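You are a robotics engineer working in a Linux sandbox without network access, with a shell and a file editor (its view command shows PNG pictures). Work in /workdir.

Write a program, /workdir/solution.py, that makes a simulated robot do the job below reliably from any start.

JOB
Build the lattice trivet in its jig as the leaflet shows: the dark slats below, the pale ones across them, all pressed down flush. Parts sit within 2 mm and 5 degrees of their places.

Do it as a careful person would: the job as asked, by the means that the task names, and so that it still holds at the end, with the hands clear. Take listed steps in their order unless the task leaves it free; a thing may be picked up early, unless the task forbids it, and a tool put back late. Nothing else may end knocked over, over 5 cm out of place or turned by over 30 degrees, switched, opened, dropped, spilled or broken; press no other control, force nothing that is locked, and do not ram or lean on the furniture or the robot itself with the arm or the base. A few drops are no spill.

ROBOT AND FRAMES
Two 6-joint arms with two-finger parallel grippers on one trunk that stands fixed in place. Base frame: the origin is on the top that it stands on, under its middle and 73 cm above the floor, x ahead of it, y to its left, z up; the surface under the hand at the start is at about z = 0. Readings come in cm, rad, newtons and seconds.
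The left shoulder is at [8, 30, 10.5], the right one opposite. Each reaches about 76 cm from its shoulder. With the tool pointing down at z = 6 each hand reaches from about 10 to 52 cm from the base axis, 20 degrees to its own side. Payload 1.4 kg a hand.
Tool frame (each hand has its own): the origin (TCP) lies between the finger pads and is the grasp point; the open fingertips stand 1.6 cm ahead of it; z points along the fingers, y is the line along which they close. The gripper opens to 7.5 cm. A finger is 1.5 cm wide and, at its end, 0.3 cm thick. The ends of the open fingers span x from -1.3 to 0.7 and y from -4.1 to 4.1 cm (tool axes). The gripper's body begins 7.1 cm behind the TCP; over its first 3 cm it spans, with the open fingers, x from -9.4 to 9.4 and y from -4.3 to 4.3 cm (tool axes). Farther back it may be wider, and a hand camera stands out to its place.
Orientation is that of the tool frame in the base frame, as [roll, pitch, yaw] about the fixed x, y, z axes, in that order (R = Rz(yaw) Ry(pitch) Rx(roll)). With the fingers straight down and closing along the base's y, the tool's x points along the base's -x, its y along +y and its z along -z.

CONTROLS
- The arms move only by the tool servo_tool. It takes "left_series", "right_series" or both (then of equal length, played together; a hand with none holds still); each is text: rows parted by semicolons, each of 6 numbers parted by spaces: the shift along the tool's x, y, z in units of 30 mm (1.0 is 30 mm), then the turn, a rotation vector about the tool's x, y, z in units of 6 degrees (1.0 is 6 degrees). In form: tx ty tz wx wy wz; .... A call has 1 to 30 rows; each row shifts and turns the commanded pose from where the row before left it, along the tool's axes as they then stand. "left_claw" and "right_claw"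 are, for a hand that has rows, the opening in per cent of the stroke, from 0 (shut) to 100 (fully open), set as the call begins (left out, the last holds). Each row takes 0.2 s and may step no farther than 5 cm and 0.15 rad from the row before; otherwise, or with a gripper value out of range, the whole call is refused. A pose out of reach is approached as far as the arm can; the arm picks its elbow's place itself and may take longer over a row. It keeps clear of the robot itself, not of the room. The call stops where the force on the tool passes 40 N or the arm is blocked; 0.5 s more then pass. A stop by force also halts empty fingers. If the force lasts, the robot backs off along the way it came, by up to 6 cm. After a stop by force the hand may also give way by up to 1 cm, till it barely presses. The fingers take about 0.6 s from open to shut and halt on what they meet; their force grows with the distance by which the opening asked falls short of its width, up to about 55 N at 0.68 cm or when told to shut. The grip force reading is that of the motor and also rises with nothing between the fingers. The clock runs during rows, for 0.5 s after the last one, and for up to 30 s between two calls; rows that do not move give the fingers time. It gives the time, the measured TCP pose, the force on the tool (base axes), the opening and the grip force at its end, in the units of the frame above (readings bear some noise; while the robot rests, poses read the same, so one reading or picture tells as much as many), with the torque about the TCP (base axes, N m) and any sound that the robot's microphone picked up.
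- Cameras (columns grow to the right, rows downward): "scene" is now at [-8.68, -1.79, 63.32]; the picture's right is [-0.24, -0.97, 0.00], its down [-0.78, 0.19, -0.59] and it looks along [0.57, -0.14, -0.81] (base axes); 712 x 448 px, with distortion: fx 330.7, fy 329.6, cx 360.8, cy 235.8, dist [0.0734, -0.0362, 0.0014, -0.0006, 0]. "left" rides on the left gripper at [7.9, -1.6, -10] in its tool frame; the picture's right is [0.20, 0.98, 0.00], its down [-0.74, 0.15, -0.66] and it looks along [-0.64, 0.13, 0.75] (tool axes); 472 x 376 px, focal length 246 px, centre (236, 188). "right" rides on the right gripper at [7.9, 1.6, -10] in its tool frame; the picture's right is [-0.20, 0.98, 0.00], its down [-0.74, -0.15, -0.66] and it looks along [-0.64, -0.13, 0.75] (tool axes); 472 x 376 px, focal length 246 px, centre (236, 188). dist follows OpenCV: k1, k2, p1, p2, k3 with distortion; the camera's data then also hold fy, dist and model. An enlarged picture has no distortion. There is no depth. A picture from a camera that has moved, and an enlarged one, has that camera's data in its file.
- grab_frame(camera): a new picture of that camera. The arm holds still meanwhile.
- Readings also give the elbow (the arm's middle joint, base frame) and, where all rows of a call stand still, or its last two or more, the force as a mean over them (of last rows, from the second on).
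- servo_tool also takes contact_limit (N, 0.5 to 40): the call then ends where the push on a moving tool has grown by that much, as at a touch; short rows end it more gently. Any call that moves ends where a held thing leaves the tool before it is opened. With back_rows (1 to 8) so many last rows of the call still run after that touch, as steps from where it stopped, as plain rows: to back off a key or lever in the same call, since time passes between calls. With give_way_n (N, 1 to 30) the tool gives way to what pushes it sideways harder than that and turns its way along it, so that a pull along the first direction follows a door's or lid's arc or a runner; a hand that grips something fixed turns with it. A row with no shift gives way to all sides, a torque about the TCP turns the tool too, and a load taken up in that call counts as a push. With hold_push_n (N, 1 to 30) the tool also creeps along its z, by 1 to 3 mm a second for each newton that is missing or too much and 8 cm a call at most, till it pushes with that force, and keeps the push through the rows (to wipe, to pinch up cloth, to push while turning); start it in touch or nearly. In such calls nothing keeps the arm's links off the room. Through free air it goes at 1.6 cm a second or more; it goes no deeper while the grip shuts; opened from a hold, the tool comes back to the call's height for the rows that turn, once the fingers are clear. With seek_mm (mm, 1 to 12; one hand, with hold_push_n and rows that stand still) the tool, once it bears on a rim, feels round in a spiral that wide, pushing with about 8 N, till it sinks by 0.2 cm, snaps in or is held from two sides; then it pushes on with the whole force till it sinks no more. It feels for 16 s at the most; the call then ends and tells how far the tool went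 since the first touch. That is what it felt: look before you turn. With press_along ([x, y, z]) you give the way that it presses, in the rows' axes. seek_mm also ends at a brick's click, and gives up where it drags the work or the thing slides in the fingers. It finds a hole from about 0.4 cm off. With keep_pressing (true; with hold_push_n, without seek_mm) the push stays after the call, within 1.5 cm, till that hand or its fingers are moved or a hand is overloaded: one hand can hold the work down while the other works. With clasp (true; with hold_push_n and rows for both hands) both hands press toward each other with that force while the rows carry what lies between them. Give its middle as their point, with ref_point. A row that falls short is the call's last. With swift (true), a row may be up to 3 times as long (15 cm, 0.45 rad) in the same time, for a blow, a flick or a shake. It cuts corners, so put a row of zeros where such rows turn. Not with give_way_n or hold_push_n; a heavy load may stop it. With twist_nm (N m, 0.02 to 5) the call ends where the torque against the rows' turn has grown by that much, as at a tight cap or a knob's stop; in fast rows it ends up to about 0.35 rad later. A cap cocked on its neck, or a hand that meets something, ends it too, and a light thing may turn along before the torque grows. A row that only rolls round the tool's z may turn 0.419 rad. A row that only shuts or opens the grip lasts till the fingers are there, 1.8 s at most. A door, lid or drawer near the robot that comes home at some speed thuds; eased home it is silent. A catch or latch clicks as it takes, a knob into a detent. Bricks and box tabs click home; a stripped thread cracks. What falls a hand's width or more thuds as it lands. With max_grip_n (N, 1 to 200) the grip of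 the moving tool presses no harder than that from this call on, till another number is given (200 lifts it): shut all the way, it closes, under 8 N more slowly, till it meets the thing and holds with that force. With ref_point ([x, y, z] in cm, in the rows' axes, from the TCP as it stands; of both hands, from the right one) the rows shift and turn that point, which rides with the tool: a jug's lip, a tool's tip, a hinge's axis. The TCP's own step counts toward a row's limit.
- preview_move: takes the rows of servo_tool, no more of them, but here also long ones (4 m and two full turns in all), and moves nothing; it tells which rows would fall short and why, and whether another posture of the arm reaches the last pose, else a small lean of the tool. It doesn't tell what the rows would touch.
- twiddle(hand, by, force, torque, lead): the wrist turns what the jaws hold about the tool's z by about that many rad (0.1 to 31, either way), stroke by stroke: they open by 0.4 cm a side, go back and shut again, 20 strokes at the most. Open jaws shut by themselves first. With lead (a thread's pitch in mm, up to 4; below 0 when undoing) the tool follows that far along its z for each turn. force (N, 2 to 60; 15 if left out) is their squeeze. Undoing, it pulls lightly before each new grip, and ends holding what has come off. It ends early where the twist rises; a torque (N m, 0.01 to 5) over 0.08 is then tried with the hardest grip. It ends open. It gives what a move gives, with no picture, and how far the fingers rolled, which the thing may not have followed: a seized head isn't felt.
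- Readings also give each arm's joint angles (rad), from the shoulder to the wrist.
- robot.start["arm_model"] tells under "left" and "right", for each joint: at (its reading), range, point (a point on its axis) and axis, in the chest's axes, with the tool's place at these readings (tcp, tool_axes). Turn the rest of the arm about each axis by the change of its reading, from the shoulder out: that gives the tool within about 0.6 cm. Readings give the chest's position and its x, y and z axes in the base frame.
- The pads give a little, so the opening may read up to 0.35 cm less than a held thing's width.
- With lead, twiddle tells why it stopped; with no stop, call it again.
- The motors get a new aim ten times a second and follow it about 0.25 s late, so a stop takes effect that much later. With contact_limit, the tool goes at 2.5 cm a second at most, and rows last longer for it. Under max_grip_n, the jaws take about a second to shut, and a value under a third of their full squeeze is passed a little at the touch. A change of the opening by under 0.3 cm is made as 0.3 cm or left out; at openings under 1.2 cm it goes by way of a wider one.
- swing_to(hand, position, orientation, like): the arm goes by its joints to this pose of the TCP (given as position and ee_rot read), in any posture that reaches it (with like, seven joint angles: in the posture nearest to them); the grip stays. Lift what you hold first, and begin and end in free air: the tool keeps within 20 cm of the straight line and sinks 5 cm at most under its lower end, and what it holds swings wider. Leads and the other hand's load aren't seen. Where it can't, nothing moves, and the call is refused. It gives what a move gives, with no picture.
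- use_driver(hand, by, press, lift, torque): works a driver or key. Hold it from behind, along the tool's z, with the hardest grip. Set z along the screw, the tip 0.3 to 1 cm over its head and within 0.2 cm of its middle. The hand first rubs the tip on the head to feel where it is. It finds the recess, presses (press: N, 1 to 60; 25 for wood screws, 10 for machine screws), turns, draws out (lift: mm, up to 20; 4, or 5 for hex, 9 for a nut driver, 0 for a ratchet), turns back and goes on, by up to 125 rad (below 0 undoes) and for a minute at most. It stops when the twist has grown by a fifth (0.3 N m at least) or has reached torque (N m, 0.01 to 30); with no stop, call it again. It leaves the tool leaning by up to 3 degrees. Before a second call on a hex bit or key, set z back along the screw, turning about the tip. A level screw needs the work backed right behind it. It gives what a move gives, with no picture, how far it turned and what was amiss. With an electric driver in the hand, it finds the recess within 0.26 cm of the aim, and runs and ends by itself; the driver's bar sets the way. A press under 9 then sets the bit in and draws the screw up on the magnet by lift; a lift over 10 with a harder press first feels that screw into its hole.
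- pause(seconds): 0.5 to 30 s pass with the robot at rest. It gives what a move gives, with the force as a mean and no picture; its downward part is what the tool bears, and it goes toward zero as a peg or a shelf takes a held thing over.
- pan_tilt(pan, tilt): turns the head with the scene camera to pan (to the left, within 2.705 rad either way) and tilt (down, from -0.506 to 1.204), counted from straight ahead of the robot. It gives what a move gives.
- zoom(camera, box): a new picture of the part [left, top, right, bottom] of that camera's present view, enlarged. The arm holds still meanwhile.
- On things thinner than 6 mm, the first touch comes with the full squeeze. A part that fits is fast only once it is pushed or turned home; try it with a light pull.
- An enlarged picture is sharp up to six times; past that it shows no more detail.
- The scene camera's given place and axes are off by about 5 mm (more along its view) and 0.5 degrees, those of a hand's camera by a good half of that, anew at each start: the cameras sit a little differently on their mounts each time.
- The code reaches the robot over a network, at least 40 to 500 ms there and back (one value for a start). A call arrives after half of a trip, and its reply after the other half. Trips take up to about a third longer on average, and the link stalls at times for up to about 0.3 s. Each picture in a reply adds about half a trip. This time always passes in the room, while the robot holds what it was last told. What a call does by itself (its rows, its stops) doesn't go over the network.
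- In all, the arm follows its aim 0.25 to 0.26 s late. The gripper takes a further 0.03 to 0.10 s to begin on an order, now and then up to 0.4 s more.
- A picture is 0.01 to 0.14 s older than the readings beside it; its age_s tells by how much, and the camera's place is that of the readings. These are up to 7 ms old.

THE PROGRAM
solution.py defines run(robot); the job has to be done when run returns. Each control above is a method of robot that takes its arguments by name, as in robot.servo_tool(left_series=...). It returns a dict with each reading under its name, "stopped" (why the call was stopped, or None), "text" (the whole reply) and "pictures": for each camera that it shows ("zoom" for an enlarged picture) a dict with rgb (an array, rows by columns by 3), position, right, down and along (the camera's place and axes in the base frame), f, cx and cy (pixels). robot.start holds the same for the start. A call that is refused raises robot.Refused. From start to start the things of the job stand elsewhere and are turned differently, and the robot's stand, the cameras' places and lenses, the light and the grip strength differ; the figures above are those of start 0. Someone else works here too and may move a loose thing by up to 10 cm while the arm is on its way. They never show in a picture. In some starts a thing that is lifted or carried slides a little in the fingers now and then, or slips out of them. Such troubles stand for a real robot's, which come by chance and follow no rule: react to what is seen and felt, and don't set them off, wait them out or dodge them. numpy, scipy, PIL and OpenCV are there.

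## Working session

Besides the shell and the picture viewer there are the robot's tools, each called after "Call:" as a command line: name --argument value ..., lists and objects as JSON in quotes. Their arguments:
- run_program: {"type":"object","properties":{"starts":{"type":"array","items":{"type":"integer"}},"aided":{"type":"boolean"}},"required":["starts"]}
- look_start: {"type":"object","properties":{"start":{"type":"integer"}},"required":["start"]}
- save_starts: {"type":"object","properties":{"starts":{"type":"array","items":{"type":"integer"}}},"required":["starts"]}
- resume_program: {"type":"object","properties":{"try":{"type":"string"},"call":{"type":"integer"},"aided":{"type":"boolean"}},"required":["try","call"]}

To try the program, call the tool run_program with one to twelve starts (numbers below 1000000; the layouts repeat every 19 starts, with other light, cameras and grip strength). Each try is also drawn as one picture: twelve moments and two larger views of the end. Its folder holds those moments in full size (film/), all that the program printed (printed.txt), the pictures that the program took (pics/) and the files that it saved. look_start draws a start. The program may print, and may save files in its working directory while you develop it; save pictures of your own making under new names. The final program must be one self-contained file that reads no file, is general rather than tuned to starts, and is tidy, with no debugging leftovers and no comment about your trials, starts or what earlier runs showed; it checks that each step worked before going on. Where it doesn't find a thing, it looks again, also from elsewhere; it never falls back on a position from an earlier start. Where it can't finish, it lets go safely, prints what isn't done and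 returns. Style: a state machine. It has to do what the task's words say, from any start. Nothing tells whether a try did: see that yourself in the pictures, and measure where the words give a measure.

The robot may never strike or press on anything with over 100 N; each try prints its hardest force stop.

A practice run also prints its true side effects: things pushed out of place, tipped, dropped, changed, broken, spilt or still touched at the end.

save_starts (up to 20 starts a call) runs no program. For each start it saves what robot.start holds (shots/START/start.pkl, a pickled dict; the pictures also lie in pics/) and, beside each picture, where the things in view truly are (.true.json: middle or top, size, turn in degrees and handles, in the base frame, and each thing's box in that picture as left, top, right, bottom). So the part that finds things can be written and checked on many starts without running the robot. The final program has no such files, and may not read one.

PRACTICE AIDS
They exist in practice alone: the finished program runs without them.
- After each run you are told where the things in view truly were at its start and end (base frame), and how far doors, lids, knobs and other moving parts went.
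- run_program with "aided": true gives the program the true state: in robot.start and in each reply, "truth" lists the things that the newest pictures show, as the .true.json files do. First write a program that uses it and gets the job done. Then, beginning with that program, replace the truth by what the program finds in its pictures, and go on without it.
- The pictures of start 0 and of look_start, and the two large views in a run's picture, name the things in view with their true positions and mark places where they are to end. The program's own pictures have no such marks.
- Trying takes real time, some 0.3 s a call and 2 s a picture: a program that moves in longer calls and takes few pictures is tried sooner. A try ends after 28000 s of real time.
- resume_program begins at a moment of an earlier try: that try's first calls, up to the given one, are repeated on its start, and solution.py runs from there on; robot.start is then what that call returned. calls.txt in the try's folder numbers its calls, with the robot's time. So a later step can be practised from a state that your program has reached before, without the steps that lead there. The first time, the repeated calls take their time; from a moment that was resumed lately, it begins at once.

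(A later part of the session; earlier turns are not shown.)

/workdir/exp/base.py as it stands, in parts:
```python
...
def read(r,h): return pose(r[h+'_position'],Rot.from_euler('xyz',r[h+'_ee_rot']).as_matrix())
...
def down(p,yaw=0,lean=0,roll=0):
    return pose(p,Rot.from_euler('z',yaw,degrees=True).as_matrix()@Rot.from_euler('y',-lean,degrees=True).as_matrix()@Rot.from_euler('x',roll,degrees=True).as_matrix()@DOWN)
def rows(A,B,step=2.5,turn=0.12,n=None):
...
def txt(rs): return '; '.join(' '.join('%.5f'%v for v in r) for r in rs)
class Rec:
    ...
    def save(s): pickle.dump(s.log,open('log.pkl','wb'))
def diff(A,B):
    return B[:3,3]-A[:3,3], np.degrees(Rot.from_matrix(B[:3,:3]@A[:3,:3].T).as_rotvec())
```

Call:
run_program --starts '[1]'

```text
start 1: the program ran to its end; ended at 62 s after 69 calls; force stops 0; side effects: none; picture: runs/004_start1/film.png
truly, at the start (base frame, cm): trivet jig middle [35.0, 2.0, 2.0], turned -90.0 degrees; long walnut slat middle [44.1, 34.5, 2.0], turned -85.0 degrees; long walnut slat middle [26.9, 17.0, 0.6], turned 1.0 degrees; short walnut slat middle [31.3, 29.7, 2.0], turned -11.0 degrees; short walnut slat middle [26.9, 41.4, 2.0], turned 131.0 degrees; long maple slat middle [39.1, -15.7, 2.0], turned -164.0 degrees; long maple slat middle [33.0, -26.6, 2.0], turned -2.0 degrees; long maple slat middle [31.9, -31.3, 2.0], turned -3.0 degrees; short maple slat middle [31.6, -21.7, 2.0], turned -4.0 degrees; short maple slat middle [30.4, -40.2, 0.6], turned 176.0 degrees; dark slat board middle [33.2, 33.2, 0.5], turned -80.0 degrees; pale slat board middle [33.0, -26.6, 0.5], turned -93.0 degrees; orange featherboard middle [33.4, 61.0, 0.7], turned 1.0 degrees; trivet leaflet middle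 [62.5, 2.0, 13.3], turned -90.0 degrees; new featherboard middle [33.4, 70.5, 0.7], turned -4.0 degrees
truly, at the end (base frame, cm): trivet jig middle [35.0, 2.0, 2.0], turned -90.0 degrees; long walnut slat middle [44.1, 34.5, 2.0], turned -85.0 degrees; long walnut slat middle [26.9, 17.0, 0.6], turned 1.0 degrees; short walnut slat middle [31.3, 29.7, 2.0], turned -11.0 degrees; short walnut slat middle [26.9, 41.4, 2.0], turned 131.0 degrees; long maple slat middle [39.1, -15.7, 2.0], turned -164.0 degrees; long maple slat middle [33.0, -26.6, 2.0], turned -2.0 degrees; long maple slat middle [31.9, -31.3, 2.0], turned -3.0 degrees; short maple slat middle [31.6, -21.7, 2.0], turned -4.0 degrees; short maple slat middle [30.4, -40.2, 0.6], turned 176.0 degrees; pale slat board middle [33.0, -26.6, 0.5], turned -93.0 degrees; dark slat board middle [33.2, 33.2, 0.5], turned -80.0 degrees; trivet leaflet middle [62.5, 2.0, 13.3], turned -90.0 degrees
, 0.0, 1.281, 1.466, 1.569, 0.12] 47.8
ax2 cmd [32.  10.  14.5] err [-0.12 -0.08 -0.17] [0.007 0.194 0.115] None [-0.8, 0.3, -1.2] [0.642, 0.398, 0.0, 1.274, 1.473, 1.569, 0.12] 48.7
ax2 cmd [32.  10.  14.6] err [-0.08 -0.03 -0.18] [0.007 0.194 0.115] None [-1.0, 0.8, -1.5] [0.641, 0.398, 0.0, 1.269, 1.477, 1.569, 0.12] 49.5
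ax2 cmd [32.  10.  14.5] err [-0.03 -0.03 -0.1 ] [-0.022  0.145  0.115] None [-0.8, -0.7, 0.4] [0.641, 0.4, 0.0, 1.269, 1.475, 1.569, 0.119] 50.4
ax2 cmd [32.  10.  14.4] err [-0.12 -0.17  0.05] [-0.079  0.046 -0.114] None [5.8, -3.1, 2.7] [0.646, 0.398, 0.0, 1.269, 1.475, 1.569, 0.12] 51.2
ax2 cmd [32.  10.  14.3] err [-0.05 -0.06  0.09] [-0.022  0.145  0.115] None [0.4, -0.3, 0.5] [0.641, 0.398, 0.0, 1.269, 1.475, 1.569, 0.12] 52.1
ax2 cmd [32.  10.  14.2] err [-0.14 -0.05  0.01] [0.064 0.294 0.115] None [0.1, -0.7, 0.1] [0.642, 0.398, 0.0, 1.279, 1.47, 1.569, 0.12] 52.9
ax2 cmd [32.  10.  14.1] err [-0.09 -0.09  0.02] [0.064 0.294 0.115] None [1.1, -1.2, 0.5] [0.642, 0.398, 0.0, 1.283, 1.466, 1.569, 0.12] 53.8
ax2 cmd [32. 10. 14.] err [-0.08 -0.04  0.02] [0.064 0.294 0.115] None [0.8, -1.5, 0.8] [0.642, 0.398, 0.0, 1.286, 1.463, 1.569, 0.12] 54.6
ax2 cmd [32.  10.  13.9] err [-0.14 -0.03 -0.05] [0.121 0.393 0.115] None [1.5, -1.3, 1.0] [0.642, 0.396, 0.0, 1.297, 1.457, 1.569, 0.12] 55.5
ax2 cmd [32.  10.  13.8] err [-0.09 -0.08  0.03] [0.093 0.343 0.115] None [0.7, -1.5, 2.0] [0.642, 0.396, 0.0, 1.297, 1.454, 1.569, 0.12] 56.3
ax2 cmd [32.  10.  13.7] err [-0.08 -0.07 -0.01] [0.093 0.343 0.115] None [1.3, -0.8, 1.5] [0.642, 0.396, 0.0, 1.302, 1.449, 1.569, 0.12] 57.2
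ax2 cmd [32.  10.  13.6] err [-0.09 -0.03  0.02] [0.093 0.343 0.115] None [5.9, -4.9, 3.4] [0.641, 0.396, 0.0, 1.306, 1.445, 1.569, 0.119] 58.0
ax2 cmd [32.  10.  13.7] err [-0.12 -0.07 -0.11] [0.121 0.393 0.058] None [0.6, -1.5, 1.0] [0.642, 0.396, 0.0, 1.307, 1.445, 1.569, 0.12] 58.9
ax2 cmd [32.  10.  13.8] err [-0.18 -0.1  -0.21] [0.129 0.521 0.001] None [0.9, -0.9, -0.8] [0.644, 0.396, 0.0, 1.306, 1.447, 1.569, 0.12] 59.8
ax2 cmd [32.  10.  13.9] err [-0.09 -0.08 -0.17] [0.064 0.294 0.115] None [-1.1, 0.7, -1.7] [0.642, 0.396, 0.0, 1.3, 1.449, 1.569, 0.12] 60.6
ax2 cmd [32. 10. 14.] err [-0.1  -0.21 -0.09] [-0.079  0.046 -0.114] None [5.6, -4.4, 1.8] [0.646, 0.396, 0.0, 1.293, 1.452, 1.569, 0.12] 61.5
left hand would fall short: row 1 (row 1: joint 4 at its end (1 is at the shoulder); short by 26.1 cm and 0.0 rad; no clear posture reaches the last pose from here)
```

```bash
cd /workdir; cat runs/004_start1/printed.txt
```

```text
clock: 0.8
left_position: [39.74, 29.6, 10.98]
left_ee_rot: [-3.136, -0.024, 3.14]
left_wrist_force: [0.1, 0.1, 0.1]
left_mean force: [0.05, -0.2, -0.23]
left_moment: [0.02, 0.01, 0.0]
left_finger_gap: 7.5
left_finger_force: 0.1
left_joint angles: [0.009, 0.45, 0.0, 1.335, 1.381, 1.566, 0.007]
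left_elbow: [19.49, 29.9, 34.32]
right_position: [39.78, -29.69, 11.76]
right_ee_rot: [3.14, -0.035, 3.142]
right_wrist_force: [1.1, -0.5, -0.4]
right_mean force: [-0.03, 0.06, 0.14]
right_moment: [-0.01, -0.02, 0.01]
right_finger_gap: 7.5
right_finger_force: 0.0
right_joint angles: [0.007, 0.464, 0.0, 1.286, 1.426, 1.569, 0.007]
right_elbow: [19.8, -29.89, 34.1]
left joints allow a turn about the tool's z of: [2.094, -2.094]
chest position: [-0.01, 0.0, 10.51]
chest axes: [[1.0, 0.0, 0.0], [0.0, 1.0, 0.0], [0.0, 0.0, 1.0]]
head pan, tilt: [0.028, 0.887]
dict_keys(['stopped', 'text', 'clock', 'left_position', 'left_ee_rot', 'left_wrist_force', 'left_mean force', 'left_moment', 'left_finger_gap', 'left_finger_force', 'left_joint angles', 'left_elbow', 'right_position', 'right_ee_rot', 'right_wrist_force', 'right_mean force', 'right_moment', 'right_finger_gap', 'right_finger_force', 'right_joint angles', 'right_elbow', "left joints allow a turn about the tool's z of", 'chest position', 'chest axes', 'head pan, tilt', 'pictures']) dict_keys([])
zero [ 0.   -0.03  0.  ] [-0.    -0.    -0.068]
zero [ 0.   -0.03  0.  ] [-0.    -0.    -0.068]
zero [ 0.   -0.03  0.  ] [-0.    -0.    -0.068]
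far cmd [32. 10. 14.] err [-0.12  0.02  0.  ] [-0.108 -0.004 -0.114] None [-5.5, 3.9, -2.6] [0.641, 0.387, 0.0, 1.3, 1.452, 1.569, 0.115] 5.8
zero [-0.09  0.01  0.01] [-0.264 -0.046 -0.115]
zero [-0.09  0.01  0.01] [-0.264 -0.046 -0.115]
pause [-0.09  0.    0.02] [-0.264 -0.046 -0.115]
ax0 cmd [32.1 10.  14. ] err [-0.1  -0.01  0.05] [-0.264 -0.046 -0.115] None [-2.1, 1.6, -0.7] [0.639, 0.391, 0.0, 1.293, 1.454, 1.567, 0.115] 11.0
ax0 cmd [32.2 10.  14. ] err [-0.08 -0.08  0.1 ] [-0.264 -0.046  0.   ] None [-3.6, 2.3, -3.5] [0.639, 0.398, 0.0, 1.281, 1.459, 1.569, 0.115] 11.9
ax0 cmd [32.3 10.  14. ] err [-0.13 -0.06  0.09] [-0.264 -0.046  0.   ] None [-1.5, 1.3, -1.2] [0.637, 0.398, 0.0, 1.281, 1.457, 1.569, 0.113] 12.7
ax0 cmd [32.4 10.  14. ] err [-0.2  -0.15  0.08] [-0.236  0.004 -0.114] None [-5.6, 4.6, -3.8] [0.639, 0.403, 0.0, 1.276, 1.461, 1.569, 0.113] 13.6
ax0 cmd [32.5 10.  14. ] err [-0.11 -0.15  0.05] [-0.264 -0.046  0.115] None [-2.3, 0.7, -1.4] [0.635, 0.408, 0.0, 1.269, 1.461, 1.569, 0.113] 14.4
ax0 cmd [32.6 10.  14. ] err [-0.15 -0.17  0.06] [-0.236  0.003  0.115] None [-2.0, 0.8, -1.8] [0.635, 0.412, 0.0, 1.262, 1.464, 1.569, 0.113] 15.3
ax0 cmd [32.5 10.  14. ] err [-0.08 -0.17  0.02] [-0.236  0.003  0.115] None [1.5, -1.7, 0.3] [0.635, 0.412, 0.0, 1.265, 1.463, 1.569, 0.113] 16.1
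ax0 cmd [32.4 10.  14. ] err [ 0.01 -0.16  0.02] [-0.136 -0.054  0.115] None [1.3, -0.5, 0.9] [0.635, 0.412, 0.0, 1.265, 1.464, 1.569, 0.113] 17.0
ax0 cmd [32.3 10.  14. ] err [ 0.02 -0.11 -0.05] [0.036 0.244 0.001] None [0.5, -0.7, 0.6] [0.637, 0.412, 0.0, 1.269, 1.463, 1.569, 0.113] 17.9
ax0 cmd [32.2 10.  14. ] err [ 0.04 -0.09 -0.07] [0.064 0.294 0.001] None [6.9, -5.2, 2.3] [0.637, 0.41, 0.0, 1.274, 1.463, 1.569, 0.113] 18.7
ax0 cmd [32.1 10.  14. ] err [-0.03 -0.05 -0.14] [ 0.13   0.521 -0.114] None [0.3, -0.4, 0.6] [0.639, 0.407, 0.0, 1.281, 1.461, 1.569, 0.113] 19.6
ax0 cmd [32. 10. 14.] err [-0.03 -0.01 -0.14] [ 0.072  0.422 -0.114] None [2.6, -1.3, 1.8] [0.639, 0.4, 0.0, 1.292, 1.459, 1.569, 0.113] 20.4
ax0 cmd [31.9 10.  14. ] err [-0.06  0.   -0.14] [ 0.072  0.422 -0.114] None [0.1, 1.0, -1.0] [0.641, 0.396, 0.0, 1.295, 1.457, 1.569, 0.117] 21.3
ax0 cmd [31.8 10.  14. ] err [-0.01  0.04 -0.16] [ 0.072  0.422 -0.114] None [2.0, -1.1, 1.0] [0.642, 0.393, 0.0, 1.3, 1.456, 1.569, 0.117] 22.1
ax0 cmd [31.7 10.  14. ] err [ 0.03  0.04 -0.17] [ 0.13   0.521 -0.114] None [1.9, -1.5, 1.3] [0.642, 0.391, 0.0, 1.306, 1.454, 1.569, 0.119] 23.0
ax0 cmd [31.6 10.  14. ] err [ 0.1   0.05 -0.11] [ 0.072  0.422 -0.114] None [2.5, -1.5, 1.1] [0.642, 0.387, 0.0, 1.306, 1.454, 1.569, 0.119] 23.8
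ax0 cmd [31.7 10.  14. ] err [-0.02  0.04 -0.12] [ 0.072  0.422 -0.114] None [-1.7, 2.3, -1.1] [0.642, 0.389, 0.0, 1.306, 1.456, 1.569, 0.119] 24.7
ax0 cmd [31.8 10.  14. ] err [-0.08  0.07 -0.12] [0.122 0.393 0.001] None [0.3, -1.0, -0.4] [0.642, 0.389, 0.0, 1.306, 1.454, 1.569, 0.117] 25.5
ax0 cmd [31.9 10.  14. ] err [-0.17  0.04 -0.09] [0.064 0.294 0.001] None [-0.4, 1.0, -0.4] [0.642, 0.389, 0.0, 1.304, 1.454, 1.569, 0.119] 26.4
ax0 cmd [32. 10. 14.] err [-0.06  0.05  0.04] [-0.129  0.074  0.058] None [-2.6, 1.0, -0.6] [0.639, 0.391, 0.0, 1.295, 1.456, 1.569, 0.117] 27.2
ax1 cmd [32.  10.1 14. ] err [-0.06 -0.07  0.04] [-0.129  0.074  0.058] None [-0.3, 0.9, -0.5] [0.639, 0.389, 0.0, 1.295, 1.456, 1.569, 0.117] 28.1
ax1 cmd [32.  10.2 14. ] err [-0.02 -0.12  0.05] [-0.186 -0.025  0.057] None [-0.3, 0.2, 0.6] [0.637, 0.389, 0.0, 1.295, 1.456, 1.569, 0.115] 28.9
ax1 cmd [32.  10.3 14. ] err [-0.03 -0.22  0.04] [-0.129  0.074  0.058] None [1.5, -0.9, -0.4] [0.639, 0.389, 0.0, 1.297, 1.456, 1.569, 0.115] 29.8
ax1 cmd [32.  10.4 14. ] err [-0.09 -0.15 -0.08] [0.064 0.294 0.115] None [2.0, -2.1, 1.3] [0.635, 0.389, 0.0, 1.302, 1.454, 1.569, 0.113] 30.6
ax1 cmd [32.  10.5 14. ] err [-0.07 -0.14 -0.1 ] [0.121 0.393 0.058] None [1.3, -0.9, 1.4] [0.632, 0.389, 0.0, 1.306, 1.454, 1.569, 0.11] 31.5
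ax1 cmd [32.  10.6 14. ] err [-0.07 -0.1  -0.14] [0.121 0.393 0.058] None [1.4, -1.5, 1.8] [0.628, 0.386, 0.0, 1.309, 1.454, 1.569, 0.108] 32.4
ax1 cmd [32.  10.5 14. ] err [-0.13 -0.11 -0.1 ] [0.122 0.393 0.001] None [5.1, -3.7, 1.3] [0.634, 0.386, 0.0, 1.309, 1.454, 1.569, 0.108] 33.2
ax1 cmd [32.  10.4 14. ] err [-0.11  0.02 -0.1 ] [0.179 0.492 0.001] None [-1.2, -0.1, 0.3] [0.632, 0.387, 0.0, 1.309, 1.454, 1.569, 0.108] 34.1
ax1 cmd [32.  10.3 14. ] err [-0.13  0.06 -0.1 ] [ 0.122  0.393 -0.114] None [-0.5, 0.8, -1.2] [0.634, 0.387, 0.0, 1.307, 1.454, 1.569, 0.108] 34.9
ax1 cmd [32.  10.2 14. ] err [-0.15  0.12 -0.12] [0.122 0.393 0.001] None [-0.6, 2.1, -1.8] [0.635, 0.387, 0.0, 1.307, 1.454, 1.569, 0.112] 35.8
ax1 cmd [32.  10.1 14. ] err [-0.09  0.09 -0.04] [-0.022  0.145 -0.114] None [-5.9, 5.1, -3.7] [0.637, 0.387, 0.0, 1.302, 1.454, 1.569, 0.113] 36.7
ax1 cmd [32. 10. 14.] err [-0.01  0.04  0.01] [-0.136 -0.053 -0.114] None [-1.5, 1.9, -1.1] [0.639, 0.391, 0.0, 1.295, 1.454, 1.569, 0.113] 37.6
ax1 cmd [32.   9.9 14. ] err [-0.02  0.08  0.1 ] [-0.165 -0.103 -0.114] None [-2.2, 1.2, -1.5] [0.641, 0.391, 0.0, 1.292, 1.456, 1.569, 0.115] 38.4
ax1 cmd [32.   9.8 14. ] err [-0.03  0.14  0.07] [-0.136 -0.053 -0.114] None [-1.6, 2.1, -0.3] [0.641, 0.393, 0.0, 1.292, 1.456, 1.569, 0.117] 39.3
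ax1 cmd [32.   9.7 14. ] err [-0.03  0.03  0.09] [-0.165 -0.103 -0.114] None [-1.7, 1.5, -1.1] [0.646, 0.398, 0.0, 1.283, 1.459, 1.569, 0.12] 40.1
ax1 cmd [32.   9.6 14. ] err [-0.04  0.1   0.05] [-0.136 -0.053 -0.114] None [-1.9, 1.2, -1.1] [0.646, 0.4, 0.0, 1.283, 1.457, 1.569, 0.122] 41.0
ax1 cmd [32.   9.7 14. ] err [-0.04 -0.    0.05] [-0.136 -0.053 -0.114] None [-1.2, 1.8, -1.9] [0.646, 0.4, 0.0, 1.283, 1.457, 1.569, 0.122] 41.8
ax1 cmd [32.   9.8 14. ] err [ 0.   -0.04  0.06] [-0.136 -0.054  0.   ] None [0.9, 0.0, 0.7] [0.644, 0.398, 0.0, 1.283, 1.457, 1.569, 0.12] 42.7
ax1 cmd [32.   9.9 14. ] err [ 0.04 -0.04  0.07] [-0.136 -0.054  0.172] None [6.6, -5.0, 4.0] [0.641, 0.398, 0.0, 1.285, 1.457, 1.569, 0.12] 43.5
ax1 cmd [32. 10. 14.] err [-0.02 -0.16 -0.01] [-0.022  0.145  0.115] None [1.9, -0.6, 0.7] [0.642, 0.398, 0.0, 1.286, 1.459, 1.569, 0.12] 44.4
ax2 cmd [32.  10.  14.1] err [-0.06 -0.08 -0.14] [0.035 0.244 0.115] None [0.3, -0.2, -0.5] [0.642, 0.398, 0.0, 1.288, 1.459, 1.569, 0.12] 45.2
ax2 cmd [32.  10.  14.2] err [-0.1  -0.07 -0.23] [0.064 0.294 0.115] None [0.2, 0.3, -0.4] [0.642, 0.398, 0.0, 1.288, 1.461, 1.569, 0.12] 46.1
ax2 cmd [32.  10.  14.3] err [-0.05 -0.1  -0.16] [0.007 0.194 0.115] None [-0.7, 1.0, 0.0] [0.642, 0.398, 0.0, 1.281, 1.464, 1.569, 0.12] 47.0
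ax2 cmd [32.  10.  14.4] err [-0.08 -0.1  -0.25] [0.007 0.194 0.115] None [-0.2, -0.3, -1.3] [0.642, 0.398, 0.0, 1.281, 1.466, 1.569, 0.12] 47.8
ax2 cmd [32.  10.  14.5] err [-0.12 -0.08 -0.17] [0.007 0.194 0.115] None [-0.8, 0.3, -1.2] [0.642, 0.398, 0.0, 1.274, 1.473, 1.569, 0.12] 48.7
ax2 cmd [32.  10.  14.6] err [-0.08 -0.03 -0.18] [0.007 0.194 0.115] None [-1.0, 0.8, -1.5] [0.641, 0.398, 0.0, 1.269, 1.477, 1.569, 0.12] 49.5
ax2 cmd [32.  10.  14.5] err [-0.03 -0.03 -0.1 ] [-0.022  0.145  0.115] None [-0.8, -0.7, 0.4] [0.641, 0.4, 0.0, 1.269, 1.475, 1.569, 0.119] 50.4
ax2 cmd [32.  10.  14.4] err [-0.12 -0.17  0.05] [-0.079  0.046 -0.114] None [5.8, -3.1, 2.7] [0.646, 0.398, 0.0, 1.269, 1.475, 1.569, 0.12] 51.2
ax2 cmd [32.  10.  14.3] err [-0.05 -0.06  0.09] [-0.022  0.145  0.115] None [0.4, -0.3, 0.5] [0.641, 0.398, 0.0, 1.269, 1.475, 1.569, 0.12] 52.1
ax2 cmd [32.  10.  14.2] err [-0.14 -0.05  0.01] [0.064 0.294 0.115] None [0.1, -0.7, 0.1] [0.642, 0.398, 0.0, 1.279, 1.47, 1.569, 0.12] 52.9
ax2 cmd [32.  10.  14.1] err [-0.09 -0.09  0.02] [0.064 0.294 0.115] None [1.1, -1.2, 0.5] [0.642, 0.398, 0.0, 1.283, 1.466, 1.569, 0.12] 53.8
ax2 cmd [32. 10. 14.] err [-0.08 -0.04  0.02] [0.064 0.294 0.115] None [0.8, -1.5, 0.8] [0.642, 0.398, 0.0, 1.286, 1.463, 1.569, 0.12] 54.6
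ax2 cmd [32.  10.  13.9] err [-0.14 -0.03 -0.05] [0.121 0.393 0.115] None [1.5, -1.3, 1.0] [0.642, 0.396, 0.0, 1.297, 1.457, 1.569, 0.12] 55.5
ax2 cmd [32.  10.  13.8] err [-0.09 -0.08  0.03] [0.093 0.343 0.115] None [0.7, -1.5, 2.0] [0.642, 0.396, 0.0, 1.297, 1.454, 1.569, 0.12] 56.3
ax2 cmd [32.  10.  13.7] err [-0.08 -0.07 -0.01] [0.093 0.343 0.115] None [1.3, -0.8, 1.5] [0.642, 0.396, 0.0, 1.302, 1.449, 1.569, 0.12] 57.2
ax2 cmd [32.  10.  13.6] err [-0.09 -0.03  0.02] [0.093 0.343 0.115] None [5.9, -4.9, 3.4] [0.641, 0.396, 0.0, 1.306, 1.445, 1.569, 0.119] 58.0
ax2 cmd [32.  10.  13.7] err [-0.12 -0.07 -0.11] [0.121 0.393 0.058] None [0.6, -1.5, 1.0] [0.642, 0.396, 0.0, 1.307, 1.445, 1.569, 0.12] 58.9
ax2 cmd [32.  10.  13.8] err [-0.18 -0.1  -0.21] [0.129 0.521 0.001] None [0.9, -0.9, -0.8] [0.644, 0.396, 0.0, 1.306, 1.447, 1.569, 0.12] 59.8
ax2 cmd [32.  10.  13.9] err [-0.09 -0.08 -0.17] [0.064 0.294 0.115] None [-1.1, 0.7, -1.7] [0.642, 0.396, 0.0, 1.3, 1.449, 1.569, 0.12] 60.6
ax2 cmd [32. 10. 14.] err [-0.1  -0.21 -0.09] [-0.079  0.046 -0.114] None [5.6, -4.4, 1.8] [0.646, 0.396, 0.0, 1.293, 1.452, 1.569, 0.12] 61.5
left hand would fall short: row 1 (row 1: joint 4 at its end (1 is at the shoulder); short by 26.1 cm and 0.0 rad; no clear posture reaches the last pose from here)
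```

```bash
cd /workdir; cat > exp/e2.py <<'EOF'
def run(robot):
    R=Rec(robot)
    cmds={h:read(R.start,h) for h in ('left','right')}
    def go(h,T,tag='',**k):
        rs=rows(cmds[h],T)
        r=R.servo_tool(**{h+'_series':txt(rs+[[0]*6])},**k); cmds[h]=T
        print(h,'err',*diff(T,read(r,h)),r['stopped'],r[h+'_joint angles'])
        return r
    J=[t for t in R.start['truth'] if t['name']=='trivet jig'][0]['centre']
    R.zoom(camera='scene',box=[290,205,430,305])
    for h,s in (('left',1),('right',-1)):
        home=cmds[h]
        for dx,dy,z,yaw,lean,roll in [(-2,0,13,0,0,0),(-2,0,13,-45,0,0),(-2,0,13,-90,0,0),(-2,0,13,-135,0,0),(-2,0,8,-90,0,0),(-2,0,8,-45,0,0),(-2,0,8,0,0,0),(-2,0,8,45,0,0),(-2,0,10,-45,25,0),(4,-5,10,-45,25,0),(4,-5,10,-90,25,0),(-5,6,10,-90,0,0),(-5,6,10,0,0,0),(0,0,12,0,0,-30),(-2,0,13,0,0,0)]:
            go(h,down([J[0]+dx,J[1]+s*dy,z],s*yaw,lean,s*roll))
            R.grab_frame(camera=h)
        go(h,down([30,s*25,14]),**{h+'_claw':20}); R.grab_frame(camera=h); R.zoom(camera=h,box=[136,100,336,260])
        go(h,down([30,s*25,14]),**{h+'_claw':0}); R.pause(seconds=0.6); R.grab_frame(camera=h); R.zoom(camera=h,box=[136,100,336,260])
        go(h,down([30,s*25,14]),**{h+'_claw':100}); R.pause(seconds=0.6);R.grab_frame(camera=h)
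        if h=='left':
            go(h,down([31,31,8],-100));R.grab_frame(camera=h); R.zoom(camera=h,box=[116,0,356,190])
            go(h,down([27,17,8],0));R.grab_frame(camera=h); R.zoom(camera=h,box=[116,0,356,190])
        else:
            go(h,down([30.4,-40.2,8],0));R.grab_frame(camera=h); R.zoom(camera=h,box=[116,0,356,190])
        go(h,down([25,s*40,18],s*30))
    R.save()
EOF
cat exp/base.py exp/e2.py > solution.py
```

```text
(no output)
```

Call:
run_program --starts '[1,4]' --aided true

```text
start 1: the program ran to its end; ended at 109 s after 92 calls; force stops 0; side effects: none; picture: runs/005_start1/film.png
truly, at the start (base frame, cm): trivet jig middle [35.0, 2.0, 2.0], turned -90.0 degrees; long walnut slat middle [44.1, 34.5, 2.0], turned -85.0 degrees; long walnut slat middle [26.9, 17.0, 0.6], turned 1.0 degrees; short walnut slat middle [31.3, 29.7, 2.0], turned -11.0 degrees; short walnut slat middle [26.9, 41.4, 2.0], turned 131.0 degrees; long maple slat middle [39.1, -15.7, 2.0], turned -164.0 degrees; long maple slat middle [33.0, -26.6, 2.0], turned -2.0 degrees; long maple slat middle [31.9, -31.3, 2.0], turned -3.0 degrees; short maple slat middle [31.6, -21.7, 2.0], turned -4.0 degrees; short maple slat middle [30.4, -40.2, 0.6], turned 176.0 degrees; dark slat board middle [33.2, 33.2, 0.5], turned -80.0 degrees; pale slat board middle [33.0, -26.6, 0.5], turned -93.0 degrees; orange featherboard middle [33.4, 61.0, 0.7], turned 1.0 degrees; trivet leaflet middle [62.5, 2.0, 13.3], turned -90.0 degrees; new featherboard middle [33.4, 70.5, 0.7], turned -4.0 degrees
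truly, at the end (base frame, cm): trivet jig middle [35.0, 2.0, 2.0], turned -90.0 degrees; long walnut slat middle [44.1, 34.5, 2.0], turned -85.0 degrees; long walnut slat middle [26.9, 17.0, 0.6], turned 1.0 degrees; short walnut slat middle [31.3, 29.7, 2.0], turned -11.0 degrees; short walnut slat middle [26.9, 41.4, 2.0], turned 131.0 degrees; long maple slat middle [39.1, -15.7, 2.0], turned -164.0 degrees; long maple slat middle [33.0, -26.6, 2.0], turned -2.0 degrees; long maple slat middle [31.9, -31.3, 2.0], turned -3.0 degrees; short maple slat middle [31.6, -21.7, 2.0], turned -4.0 degrees; short maple slat middle [30.4, -40.2, 0.6], turned 176.0 degrees; pale slat board middle [33.0, -26.6, 0.5], turned -93.0 degrees; dark slat board middle [33.2, 33.2, 0.5], turned -80.0 degrees; orange featherboard middle [33.4, 61.0, 0.7], turned 1.0 degrees
3.81  -4.38  -0.28] [-0.224 -0.11  29.034] None [0.539, -0.496, 0.0, 2.384, 1.248, 1.571, -0.7]
left err [-6.67 -4.54 -0.35] [-0.145 -0.037 28.682] None [0.703, -0.11, 0.0, 2.124, 1.127, 1.571, 1.206]
left err [-11.2  -17.63  -5.12] [-0.095 -0.216 14.61 ] None [0.396, -0.606, 0.0, 2.229, 1.515, 1.571, 1.173]
right err [ 0.89 -3.63 -0.27] [ 0.894 -0.514  0.153] None [0.717, 0.644, 0.0, 0.958, 1.52, 1.564, 0.717]
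right err [ 0.84 -3.7  -0.4 ] [  1.611  -0.733 -29.195] None [0.742, 0.663, 0.0, 0.932, 1.518, 1.566, 0.464]
right err [ 0.79 -3.71 -0.73] [  1.517  -0.61  -29.176] None [0.82, 0.681, 0.0, 0.916, 1.517, 1.567, -0.241]
right err [ 0.65 -3.93 -0.65] [  0.413  -0.134 -29.485] None [0.883, 0.59, 0.0, 1.065, 1.48, 1.569, -0.958]
right err [ 0.45 -3.73 -0.35] [  1.016  -0.235 -28.601] None [0.826, 0.653, 0.0, 1.147, 1.325, 1.566, -0.246]
right err [ 0.51 -3.77 -0.65] [  0.526  -0.025 -28.693] None [0.747, 0.644, 0.0, 1.175, 1.314, 1.567, 0.463]
right err [ 0.48 -3.86 -0.7 ] [  0.273   0.229 -28.51 ] None [0.691, 0.541, 0.0, 1.344, 1.257, 1.564, 1.189]
right err [ 0.61 -3.84 -0.64] [  0.355  -0.032 -28.774] None [0.691, 0.403, 0.0, 1.545, 1.189, 1.567, 1.979]
right err [ 0.61 -3.89 -0.63] [  0.121  -0.041 -29.286] None [0.834, 0.265, 0.0, 1.656, 0.84, 1.796, 0.517]
right err [ 2.16 -7.38 -0.29] [  0.995  -0.603 -29.005] None [0.73, 0.499, 0.0, 1.325, 0.899, 1.756, 0.414]
right err [ 2.19 -7.3  -0.27] [  0.832  -0.407 -28.805] None [0.674, 0.503, 0.0, 1.318, 0.899, 1.405, -0.36]
right err [-1.91 -1.55 -0.69] [  0.623  -0.135 -28.774] None [0.862, 0.38, 0.0, 1.494, 1.255, 1.569, -0.206]
right err [-1.99 -1.59 -0.67] [  0.469   0.06  -28.51 ] None [0.709, 0.267, 0.0, 1.649, 1.22, 1.564, 1.206]
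right err [ 0.19 -4.85 -0.63] [  0.224  -0.058 -28.911] None [0.548, 0.143, 0.0, 1.838, 0.691, 1.319, 1.112]
right err [ 0.55 -3.96 -0.41] [  0.889  -0.169 -28.911] None [0.686, 0.531, 0.0, 1.147, 1.449, 1.564, 1.192]
right err [-12.04   1.    -0.79] [  0.606  -0.573 -28.679] None [0.236, -0.433, 0.0, 2.131, 1.429, 1.567, 0.737]
right err [-12.05   1.    -0.83] [  0.425  -0.348 -28.681] None [0.237, -0.429, 0.0, 2.133, 1.429, 1.567, 0.738]
right err [-12.1    0.98  -0.83] [  0.649  -0.406 -28.795] None [0.232, -0.435, 0.0, 2.136, 1.429, 1.564, 0.735]
right err [-16.76   7.93   1.46] [  0.312  -0.319 -28.681] None [-0.372, -0.604, 0.0, 2.365, 1.377, 1.566, 0.127]
right err [-11.88   8.04  -7.78] [ 0.323  0.141 -1.318] None [-0.38, -0.62, 0.0, 2.342, 1.422, 1.566, 0.166]

start 4: the program ran to its end; ended at 112 s after 92 calls; force stops 0; side effects: none; picture: runs/005_start4/film.png
truly, at the start (base frame, cm): trivet jig middle [38.0, 4.1, 2.0], turned -90.0 degrees; long walnut slat middle [36.7, 36.3, 2.0], turned -2.0 degrees; long walnut slat middle [47.1, 26.7, 2.0], turned -4.0 degrees; short walnut slat middle [32.3, 26.8, 2.0], turned -104.0 degrees; short walnut slat middle [47.7, 30.6, 2.0], turned 2.0 degrees; long maple slat middle [38.3, -16.8, 2.0], turned 6.0 degrees; long maple slat middle [38.1, -27.7, 2.0], turned -1.0 degrees; long maple slat middle [37.2, -32.4, 2.0], turned -2.0 degrees; short maple slat middle [38.0, -23.1, 2.0], turned -3.0 degrees; short maple slat middle [32.9, -39.2, 2.0], turned -151.0 degrees; dark slat board middle [38.6, 33.3, 0.5], turned -90.0 degrees; pale slat board middle [38.1, -27.7, 0.5], turned -92.0 degrees; orange featherboard middle [38.4, 61.0, 0.7], turned 1.0 degrees; trivet leaflet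 middle [66.0, 1.2, 13.3], turned -92.0 degrees; new featherboard middle [38.4, 70.5, 0.7], turned -4.0 degrees
truly, at the end (base frame, cm): trivet jig middle [38.0, 4.1, 2.0], turned -90.0 degrees; long walnut slat middle [36.7, 36.3, 2.0], turned -2.0 degrees; long walnut slat middle [47.1, 26.7, 2.0], turned -4.0 degrees; short walnut slat middle [32.3, 26.8, 2.0], turned -104.0 degrees; short walnut slat middle [47.7, 30.6, 2.0], turned 2.0 degrees; long maple slat middle [38.3, -16.8, 2.0], turned 6.0 degrees; long maple slat middle [38.1, -27.7, 2.0], turned -1.0 degrees; long maple slat middle [37.2, -32.4, 2.0], turned -2.0 degrees; short maple slat middle [38.0, -23.1, 2.0], turned -3.0 degrees; short maple slat middle [32.9, -39.2, 2.0], turned -151.0 degrees; dark slat board middle [38.6, 33.3, 0.5], turned -90.0 degrees; pale slat board middle [38.1, -27.7, 0.5], turned -92.0 degrees
 -0.249 55.103] None [0.714, -0.387, 0.0, 2.299, 1.218, 1.571, -0.07]
left err [-1.84 -6.57  0.43] [-0.72  -0.239 54.809] None [0.634, -0.007, 0.0, 1.995, 1.141, 1.569, 1.59]
left err [-11.27 -23.04  -3.95] [-1.03  -0.343 42.23 ] None [0.77, -0.576, 0.0, 2.171, 1.527, 1.569, 2.03]
right err [  1.51 -10.58  -0.37] [ 1.008 -0.572  0.096] None [0.576, 0.641, 0.0, 0.969, 1.513, 1.562, 0.574]
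right err [  1.42 -10.43  -0.52] [  1.544  -0.916 -23.124] None [0.616, 0.661, 0.0, 0.937, 1.511, 1.564, 0.234]
right err [  1.35 -10.58  -0.84] [  0.742   0.179 -22.87 ] None [0.691, 0.656, 0.0, 0.962, 1.515, 1.562, -0.48]
right err [  1.05 -10.69  -0.78] [  0.222   0.396 -22.78 ] None [0.749, 0.524, 0.0, 1.173, 1.447, 1.562, -1.21]
right err [  0.87 -10.47  -0.55] [  0.606   0.092 -22.298] None [0.702, 0.62, 0.0, 1.211, 1.304, 1.562, -0.48]
right err [  0.86 -10.6   -0.88] [  0.315   0.42  -22.277] None [0.621, 0.646, 0.0, 1.183, 1.314, 1.562, 0.225]
right err [  0.95 -10.67  -0.81] [  0.281   0.356 -22.093] None [0.553, 0.564, 0.0, 1.312, 1.267, 1.562, 0.939]
right err [  0.88 -10.56  -0.78] [  0.316   0.461 -22.298] None [0.534, 0.431, 0.0, 1.51, 1.204, 1.562, 1.709]
right err [  1.11 -10.74  -0.8 ] [  0.146   0.119 -23.221] None [0.663, 0.227, 0.0, 1.716, 0.777, 1.686, 0.26]
right err [  2.34 -13.28  -0.47] [  0.499  -0.13  -22.746] None [0.606, 0.504, 0.0, 1.325, 0.876, 1.656, 0.199]
right err [  2.34 -13.39  -0.53] [  0.474  -0.179 -22.568] None [0.552, 0.543, 0.0, 1.26, 0.969, 1.318, -0.579]
right err [-0.83 -9.04 -0.77] [  0.379   0.43  -22.47 ] None [0.688, 0.351, 0.0, 1.541, 1.251, 1.56, -0.49]
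right err [-1.09 -9.   -0.7 ] [  0.178   0.435 -22.093] None [0.524, 0.297, 0.0, 1.613, 1.237, 1.562, 0.908]
right err [  0.77 -11.22  -0.76] [  0.281   0.532 -22.323] None [0.379, 0.255, 0.0, 1.7, 0.81, 1.194, 0.843]
right err [  0.94 -10.72  -0.5 ] [  0.938   0.109 -22.324] None [0.55, 0.559, 0.0, 1.108, 1.464, 1.557, 0.939]
right err [-9.57 -6.31 -0.83] [ -0.046  -0.109 -22.494] None [-0.161, -0.326, 0.0, 2.07, 1.396, 1.571, 0.232]
right err [-9.66 -6.27 -0.83] [ -0.068   0.131 -22.437] None [-0.157, -0.326, 0.0, 2.07, 1.4, 1.573, 0.234]
right err [-9.64 -6.23 -0.81] [  0.339   0.05  -22.609] None [-0.162, -0.328, 0.0, 2.07, 1.4, 1.564, 0.232]
right err [-15.61  -5.29  -0.93] [  0.147   0.559 -22.723] None [-0.925, -0.19, 0.0, 2.217, 1.124, 1.576, -0.529]
right err [-14.72  -3.32  -1.72] [  0.493   0.262 -20.57 ] None [-1.171, -0.323, 0.0, 1.946, 1.529, 1.569, -0.288]
```

```bash
cd /workdir; ls runs; cat > tmp/mont.py <<'EOF'
import sys,cv2,numpy as np
def mont(ims,cols,out='tmp/a.png',scale=1.0):
    ims=[cv2.imread(i) if isinstance(i,str) else i for i in ims]
    if scale!=1: ims=[cv2.resize(i,None,fx=scale,fy=scale,interpolation=cv2.INTER_AREA if scale<1 else cv2.INTER_CUBIC) for i in ims]
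    h=max(i.shape[0] for i in ims);w=max(i.shape[1] for i in ims)
    rows=(len(ims)+cols-1)//cols
    M=np.zeros((rows*h,cols*w,3),np.uint8)
    for k,i in enumerate(ims):
        M[k//cols*h:k//cols*h+i.shape[0],k%cols*w:k%cols*w+i.shape[1]]=i
    cv2.imwrite(out,M)
if __name__=='__main__':
    mont(sys.argv[3:],int(sys.argv[1]),scale=float(sys.argv[2]))
EOF
python3 tmp/mont.py 4 0.75 $(ls runs/005_start1/pics/*left.png | sed -n 2,17p)
```

```text
002_start1
003_start1
004_start1
005_start1
005_start4
```

View /workdir/tmp/a.png

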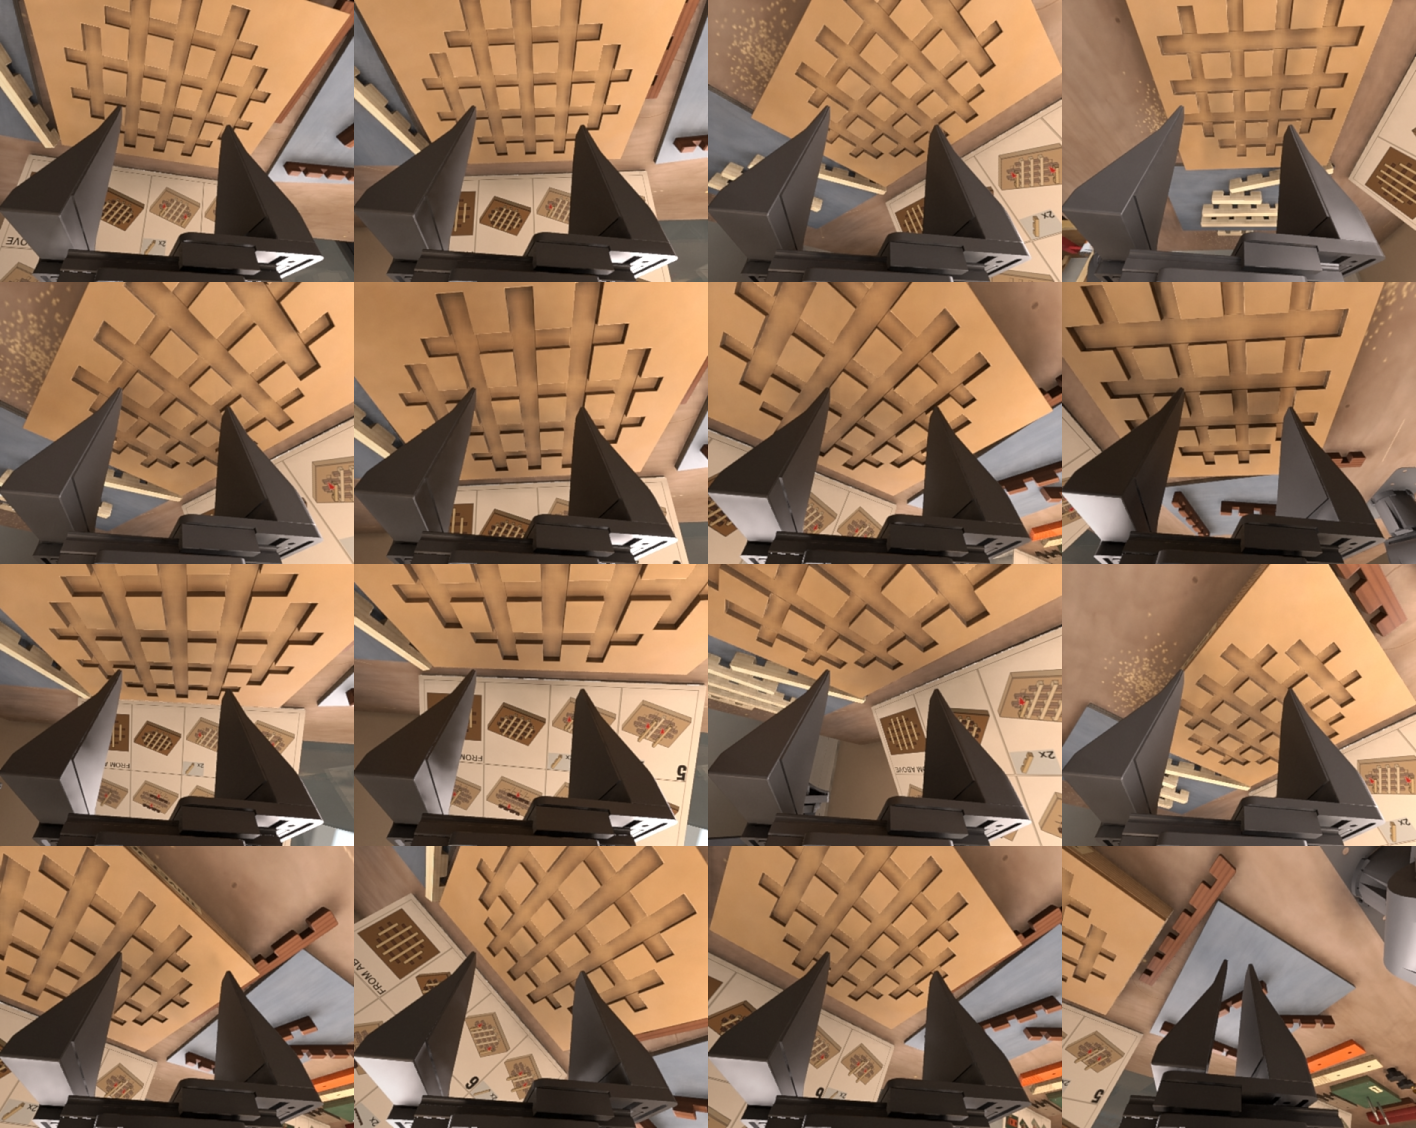

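```bash
cd /workdir; head -22 runs/005_start1/printed.txt; python3 -c "
import pickle
L=pickle.load(open('runs/005_start1/log.pkl','rb'))
for i in (2,4,6):
    n,k,r=L[i]; print(n,len(k['left_series'].split(';'))); print([l for l in r['text'].split('\n') if not l.startswith(('right_','chest'))]); print(r.keys())
"; ls runs/005_start1/pics/*zoom.png; python3 tmp/mont.py 3 1 $(ls runs/005_start1/pics/*zoom.png | sed -n 2,7p)
```

```text
left err [-0.04  0.05  0.01] [-0.32   0.001 -0.435] None [0.728, 0.614, 0.0, 1.0, 1.525, 1.567, 0.719]
left err [-0.08  0.29 -0.15] [-0.367  0.014 29.266] None [0.747, 0.635, 0.0, 0.97, 1.531, 1.567, 0.473]
left err [-0.08  0.31 -0.48] [-0.369 -0.191 29.118] None [0.826, 0.651, 0.0, 0.956, 1.525, 1.571, -0.237]
left err [-0.11  0.25 -0.29] [-0.017 -0.03  29.37 ] None [0.894, 0.565, 0.0, 1.089, 1.487, 1.571, -0.949]
left err [-0.17  0.07 -0.09] [-0.275 -0.095 28.717] None [0.831, 0.634, 0.0, 1.169, 1.333, 1.569, -0.237]
left err [-0.16  0.09 -0.38] [-0.138 -0.052 28.522] None [0.754, 0.62, 0.0, 1.204, 1.316, 1.571, 0.466]
left err [-0.18  0.07 -0.35] [ 0.047  0.191 28.395] None [0.7, 0.517, 0.0, 1.367, 1.262, 1.569, 1.196]
left err [ 0.    0.18 -0.36] [-0.117  0.03  28.602] None [0.695, 0.38, 0.0, 1.564, 1.197, 1.569, 1.979]
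left err [-0.09  0.18 -0.33] [ 0.025  0.209 29.458] None [0.843, 0.244, 0.0, 1.672, 0.855, 1.799, 0.531]
left err [ 1.48  3.7  -0.08] [-0.385 -0.49  28.941] None [0.735, 0.48, 0.0, 1.344, 0.913, 1.759, 0.417]
left err [ 1.45  3.6  -0.11] [-0.327 -0.279 29.091] None [0.682, 0.476, 0.0, 1.349, 0.899, 1.414, -0.349]
left err [-2.58 -2.11 -0.36] [-0.305  0.256 28.716] None [0.869, 0.361, 0.0, 1.511, 1.267, 1.564, -0.202]
left err [-2.63 -2.16 -0.29] [ 0.159  0.219 28.395] None [0.717, 0.25, 0.0, 1.656, 1.241, 1.569, 1.213]
left err [-0.23  1.1  -0.16] [ 0.098  0.085 29.026] None [0.55, 0.124, 0.0, 1.838, 0.714, 1.321, 1.115]
left err [-0.16  0.23 -0.06] [-0.554  0.157 28.74 ] None [0.693, 0.508, 0.0, 1.169, 1.457, 1.562, 1.194]
left err [-10.72  -4.27  -0.32] [-0.382 -0.278 28.91 ] None [0.393, -0.337, 0.0, 2.056, 1.415, 1.569, 0.897]
left err [-10.77  -4.25  -0.28] [-0.381 -0.517 28.909] None [0.394, -0.342, 0.0, 2.058, 1.415, 1.571, 0.897]
left err [-10.78  -4.19  -0.25] [-0.41  -0.404 28.795] None [0.391, -0.342, 0.0, 2.058, 1.417, 1.569, 0.894]
left err [-13.81  -4.38  -0.28] [-0.224 -0.11  29.034] None [0.539, -0.496, 0.0, 2.384, 1.248, 1.571, -0.7]
left err [-6.67 -4.54 -0.35] [-0.145 -0.037 28.682] None [0.703, -0.11, 0.0, 2.124, 1.127, 1.571, 1.206]
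left err [-11.2  -17.63  -5.12] [-0.095 -0.216 14.61 ] None [0.396, -0.606, 0.0, 2.229, 1.515, 1.571, 1.173]
right err [ 0.89 -3.63 -0.27] [ 0.894 -0.514  0.153] None [0.717, 0.644, 0.0, 0.958, 1.52, 1.564, 0.717]
servo_tool 13
['clock: 3.4', 'left_position: [32.96, 2.05, 13.01]', 'left_ee_rot: [-3.136, 0.0, 3.134]', 'left_wrist_force: [-7.0, 7.7, -4.4]', 'left_moment: [-0.05, 0.0, -0.08]', 'left_finger_gap: 7.5', 'left_finger_force: 0.1', 'left_joint angles: [0.728, 0.614, 0.0, 1.0, 1.525, 1.567, 0.719]', 'left_elbow: [18.9, 18.6, 32.11]', "left joints allow a turn about the tool's z of: [0.175, -1.222]", 'head pan, tilt: [0.028, 0.887]']
dict_keys(['stopped', 'text', 'clock', 'left_position', 'left_ee_rot', 'left_wrist_force', 'left_moment', 'left_finger_gap', 'left_finger_force', 'left_joint angles', 'left_elbow', 'right_position', 'right_ee_rot', 'right_wrist_force', 'right_moment', 'right_finger_gap', 'right_finger_force', 'right_joint angles', 'right_elbow', "left joints allow a turn about the tool's z of", 'chest position', 'chest axes', 'head pan, tilt', 'truth', 'pictures'])
servo_tool 8
['clock: 4.9', 'left_position: [32.92, 2.29, 12.85]', 'left_ee_rot: [-3.136, 0.003, 2.867]', 'left_wrist_force: [-1.8, 2.9, -1.3]', 'left_moment: [0.02, 0.02, 0.0]', 'left_finger_gap: 7.5', 'left_finger_force: 0.1', 'left_joint angles: [0.747, 0.635, 0.0, 0.97, 1.531, 1.567, 0.473]', 'left_elbow: [19.0, 18.01, 31.71]', 'left hand out of reach, approached as far as the arm can: row 3 (row 3: joint 4 at its end (1 is at the shoulder); short by 0.2 cm and 0.052 rad)', "left joints allow a turn about the tool's z of: [0.175, -1.571]", 'head pan, tilt: [0.028, 0.887]']
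dict_keys(['stopped', 'text', 'clock', 'left_position', 'left_ee_rot', 'left_wrist_force', 'left_moment', 'left_finger_gap', 'left_finger_force', 'left_joint angles', 'left_elbow', 'left hand out of reach, approached as far as the arm can', 'right_position', 'right_ee_rot', 'right_wrist_force', 'right_moment', 'right_finger_gap', 'right_finger_force', 'right_joint angles', 'right_elbow', "left joints allow a turn about the tool's z of", 'chest position', 'chest axes', 'head pan, tilt', 'truth', 'pictures'])
servo_tool 8
['clock: 7.4', 'left_position: [32.92, 2.31, 12.52]', 'left_ee_rot: [3.14, 0.007, 2.079]', 'left_wrist_force: [1.0, -0.6, 0.1]', 'left_moment: [0.02, -0.05, 0.01]', 'left_finger_gap: 7.5', 'left_finger_force: 0.1', 'left_joint angles: [0.826, 0.651, 0.0, 0.956, 1.525, 1.571, -0.237]', 'left_elbow: [18.18, 16.79, 31.49]', "left joints allow a turn about the tool's z of: [1.745, 0.0]", 'head pan, tilt: [0.028, 0.887]']
dict_keys(['stopped', 'text', 'clock', 'left_position', 'left_ee_rot', 'left_wrist_force', 'left_moment', 'left_finger_gap', 'left_finger_force', 'left_joint angles', 'left_elbow', 'right_position', 'right_ee_rot', 'right_wrist_force', 'right_moment', 'right_finger_gap', 'right_finger_force', 'right_joint angles', 'right_elbow', "left joints allow a turn about the tool's z of", 'chest position', 'chest axes', 'head pan, tilt', 'truth', 'pictures'])
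runs/005_start1/pics/001_zoom.png
runs/005_start1/pics/041_zoom.png
runs/005_start1/pics/045_zoom.png
runs/005_start1/pics/053_zoom.png
runs/005_start1/pics/056_zoom.png
runs/005_start1/pics/098_zoom.png
runs/005_start1/pics/102_zoom.png
runs/005_start1/pics/109_zoom.png
```

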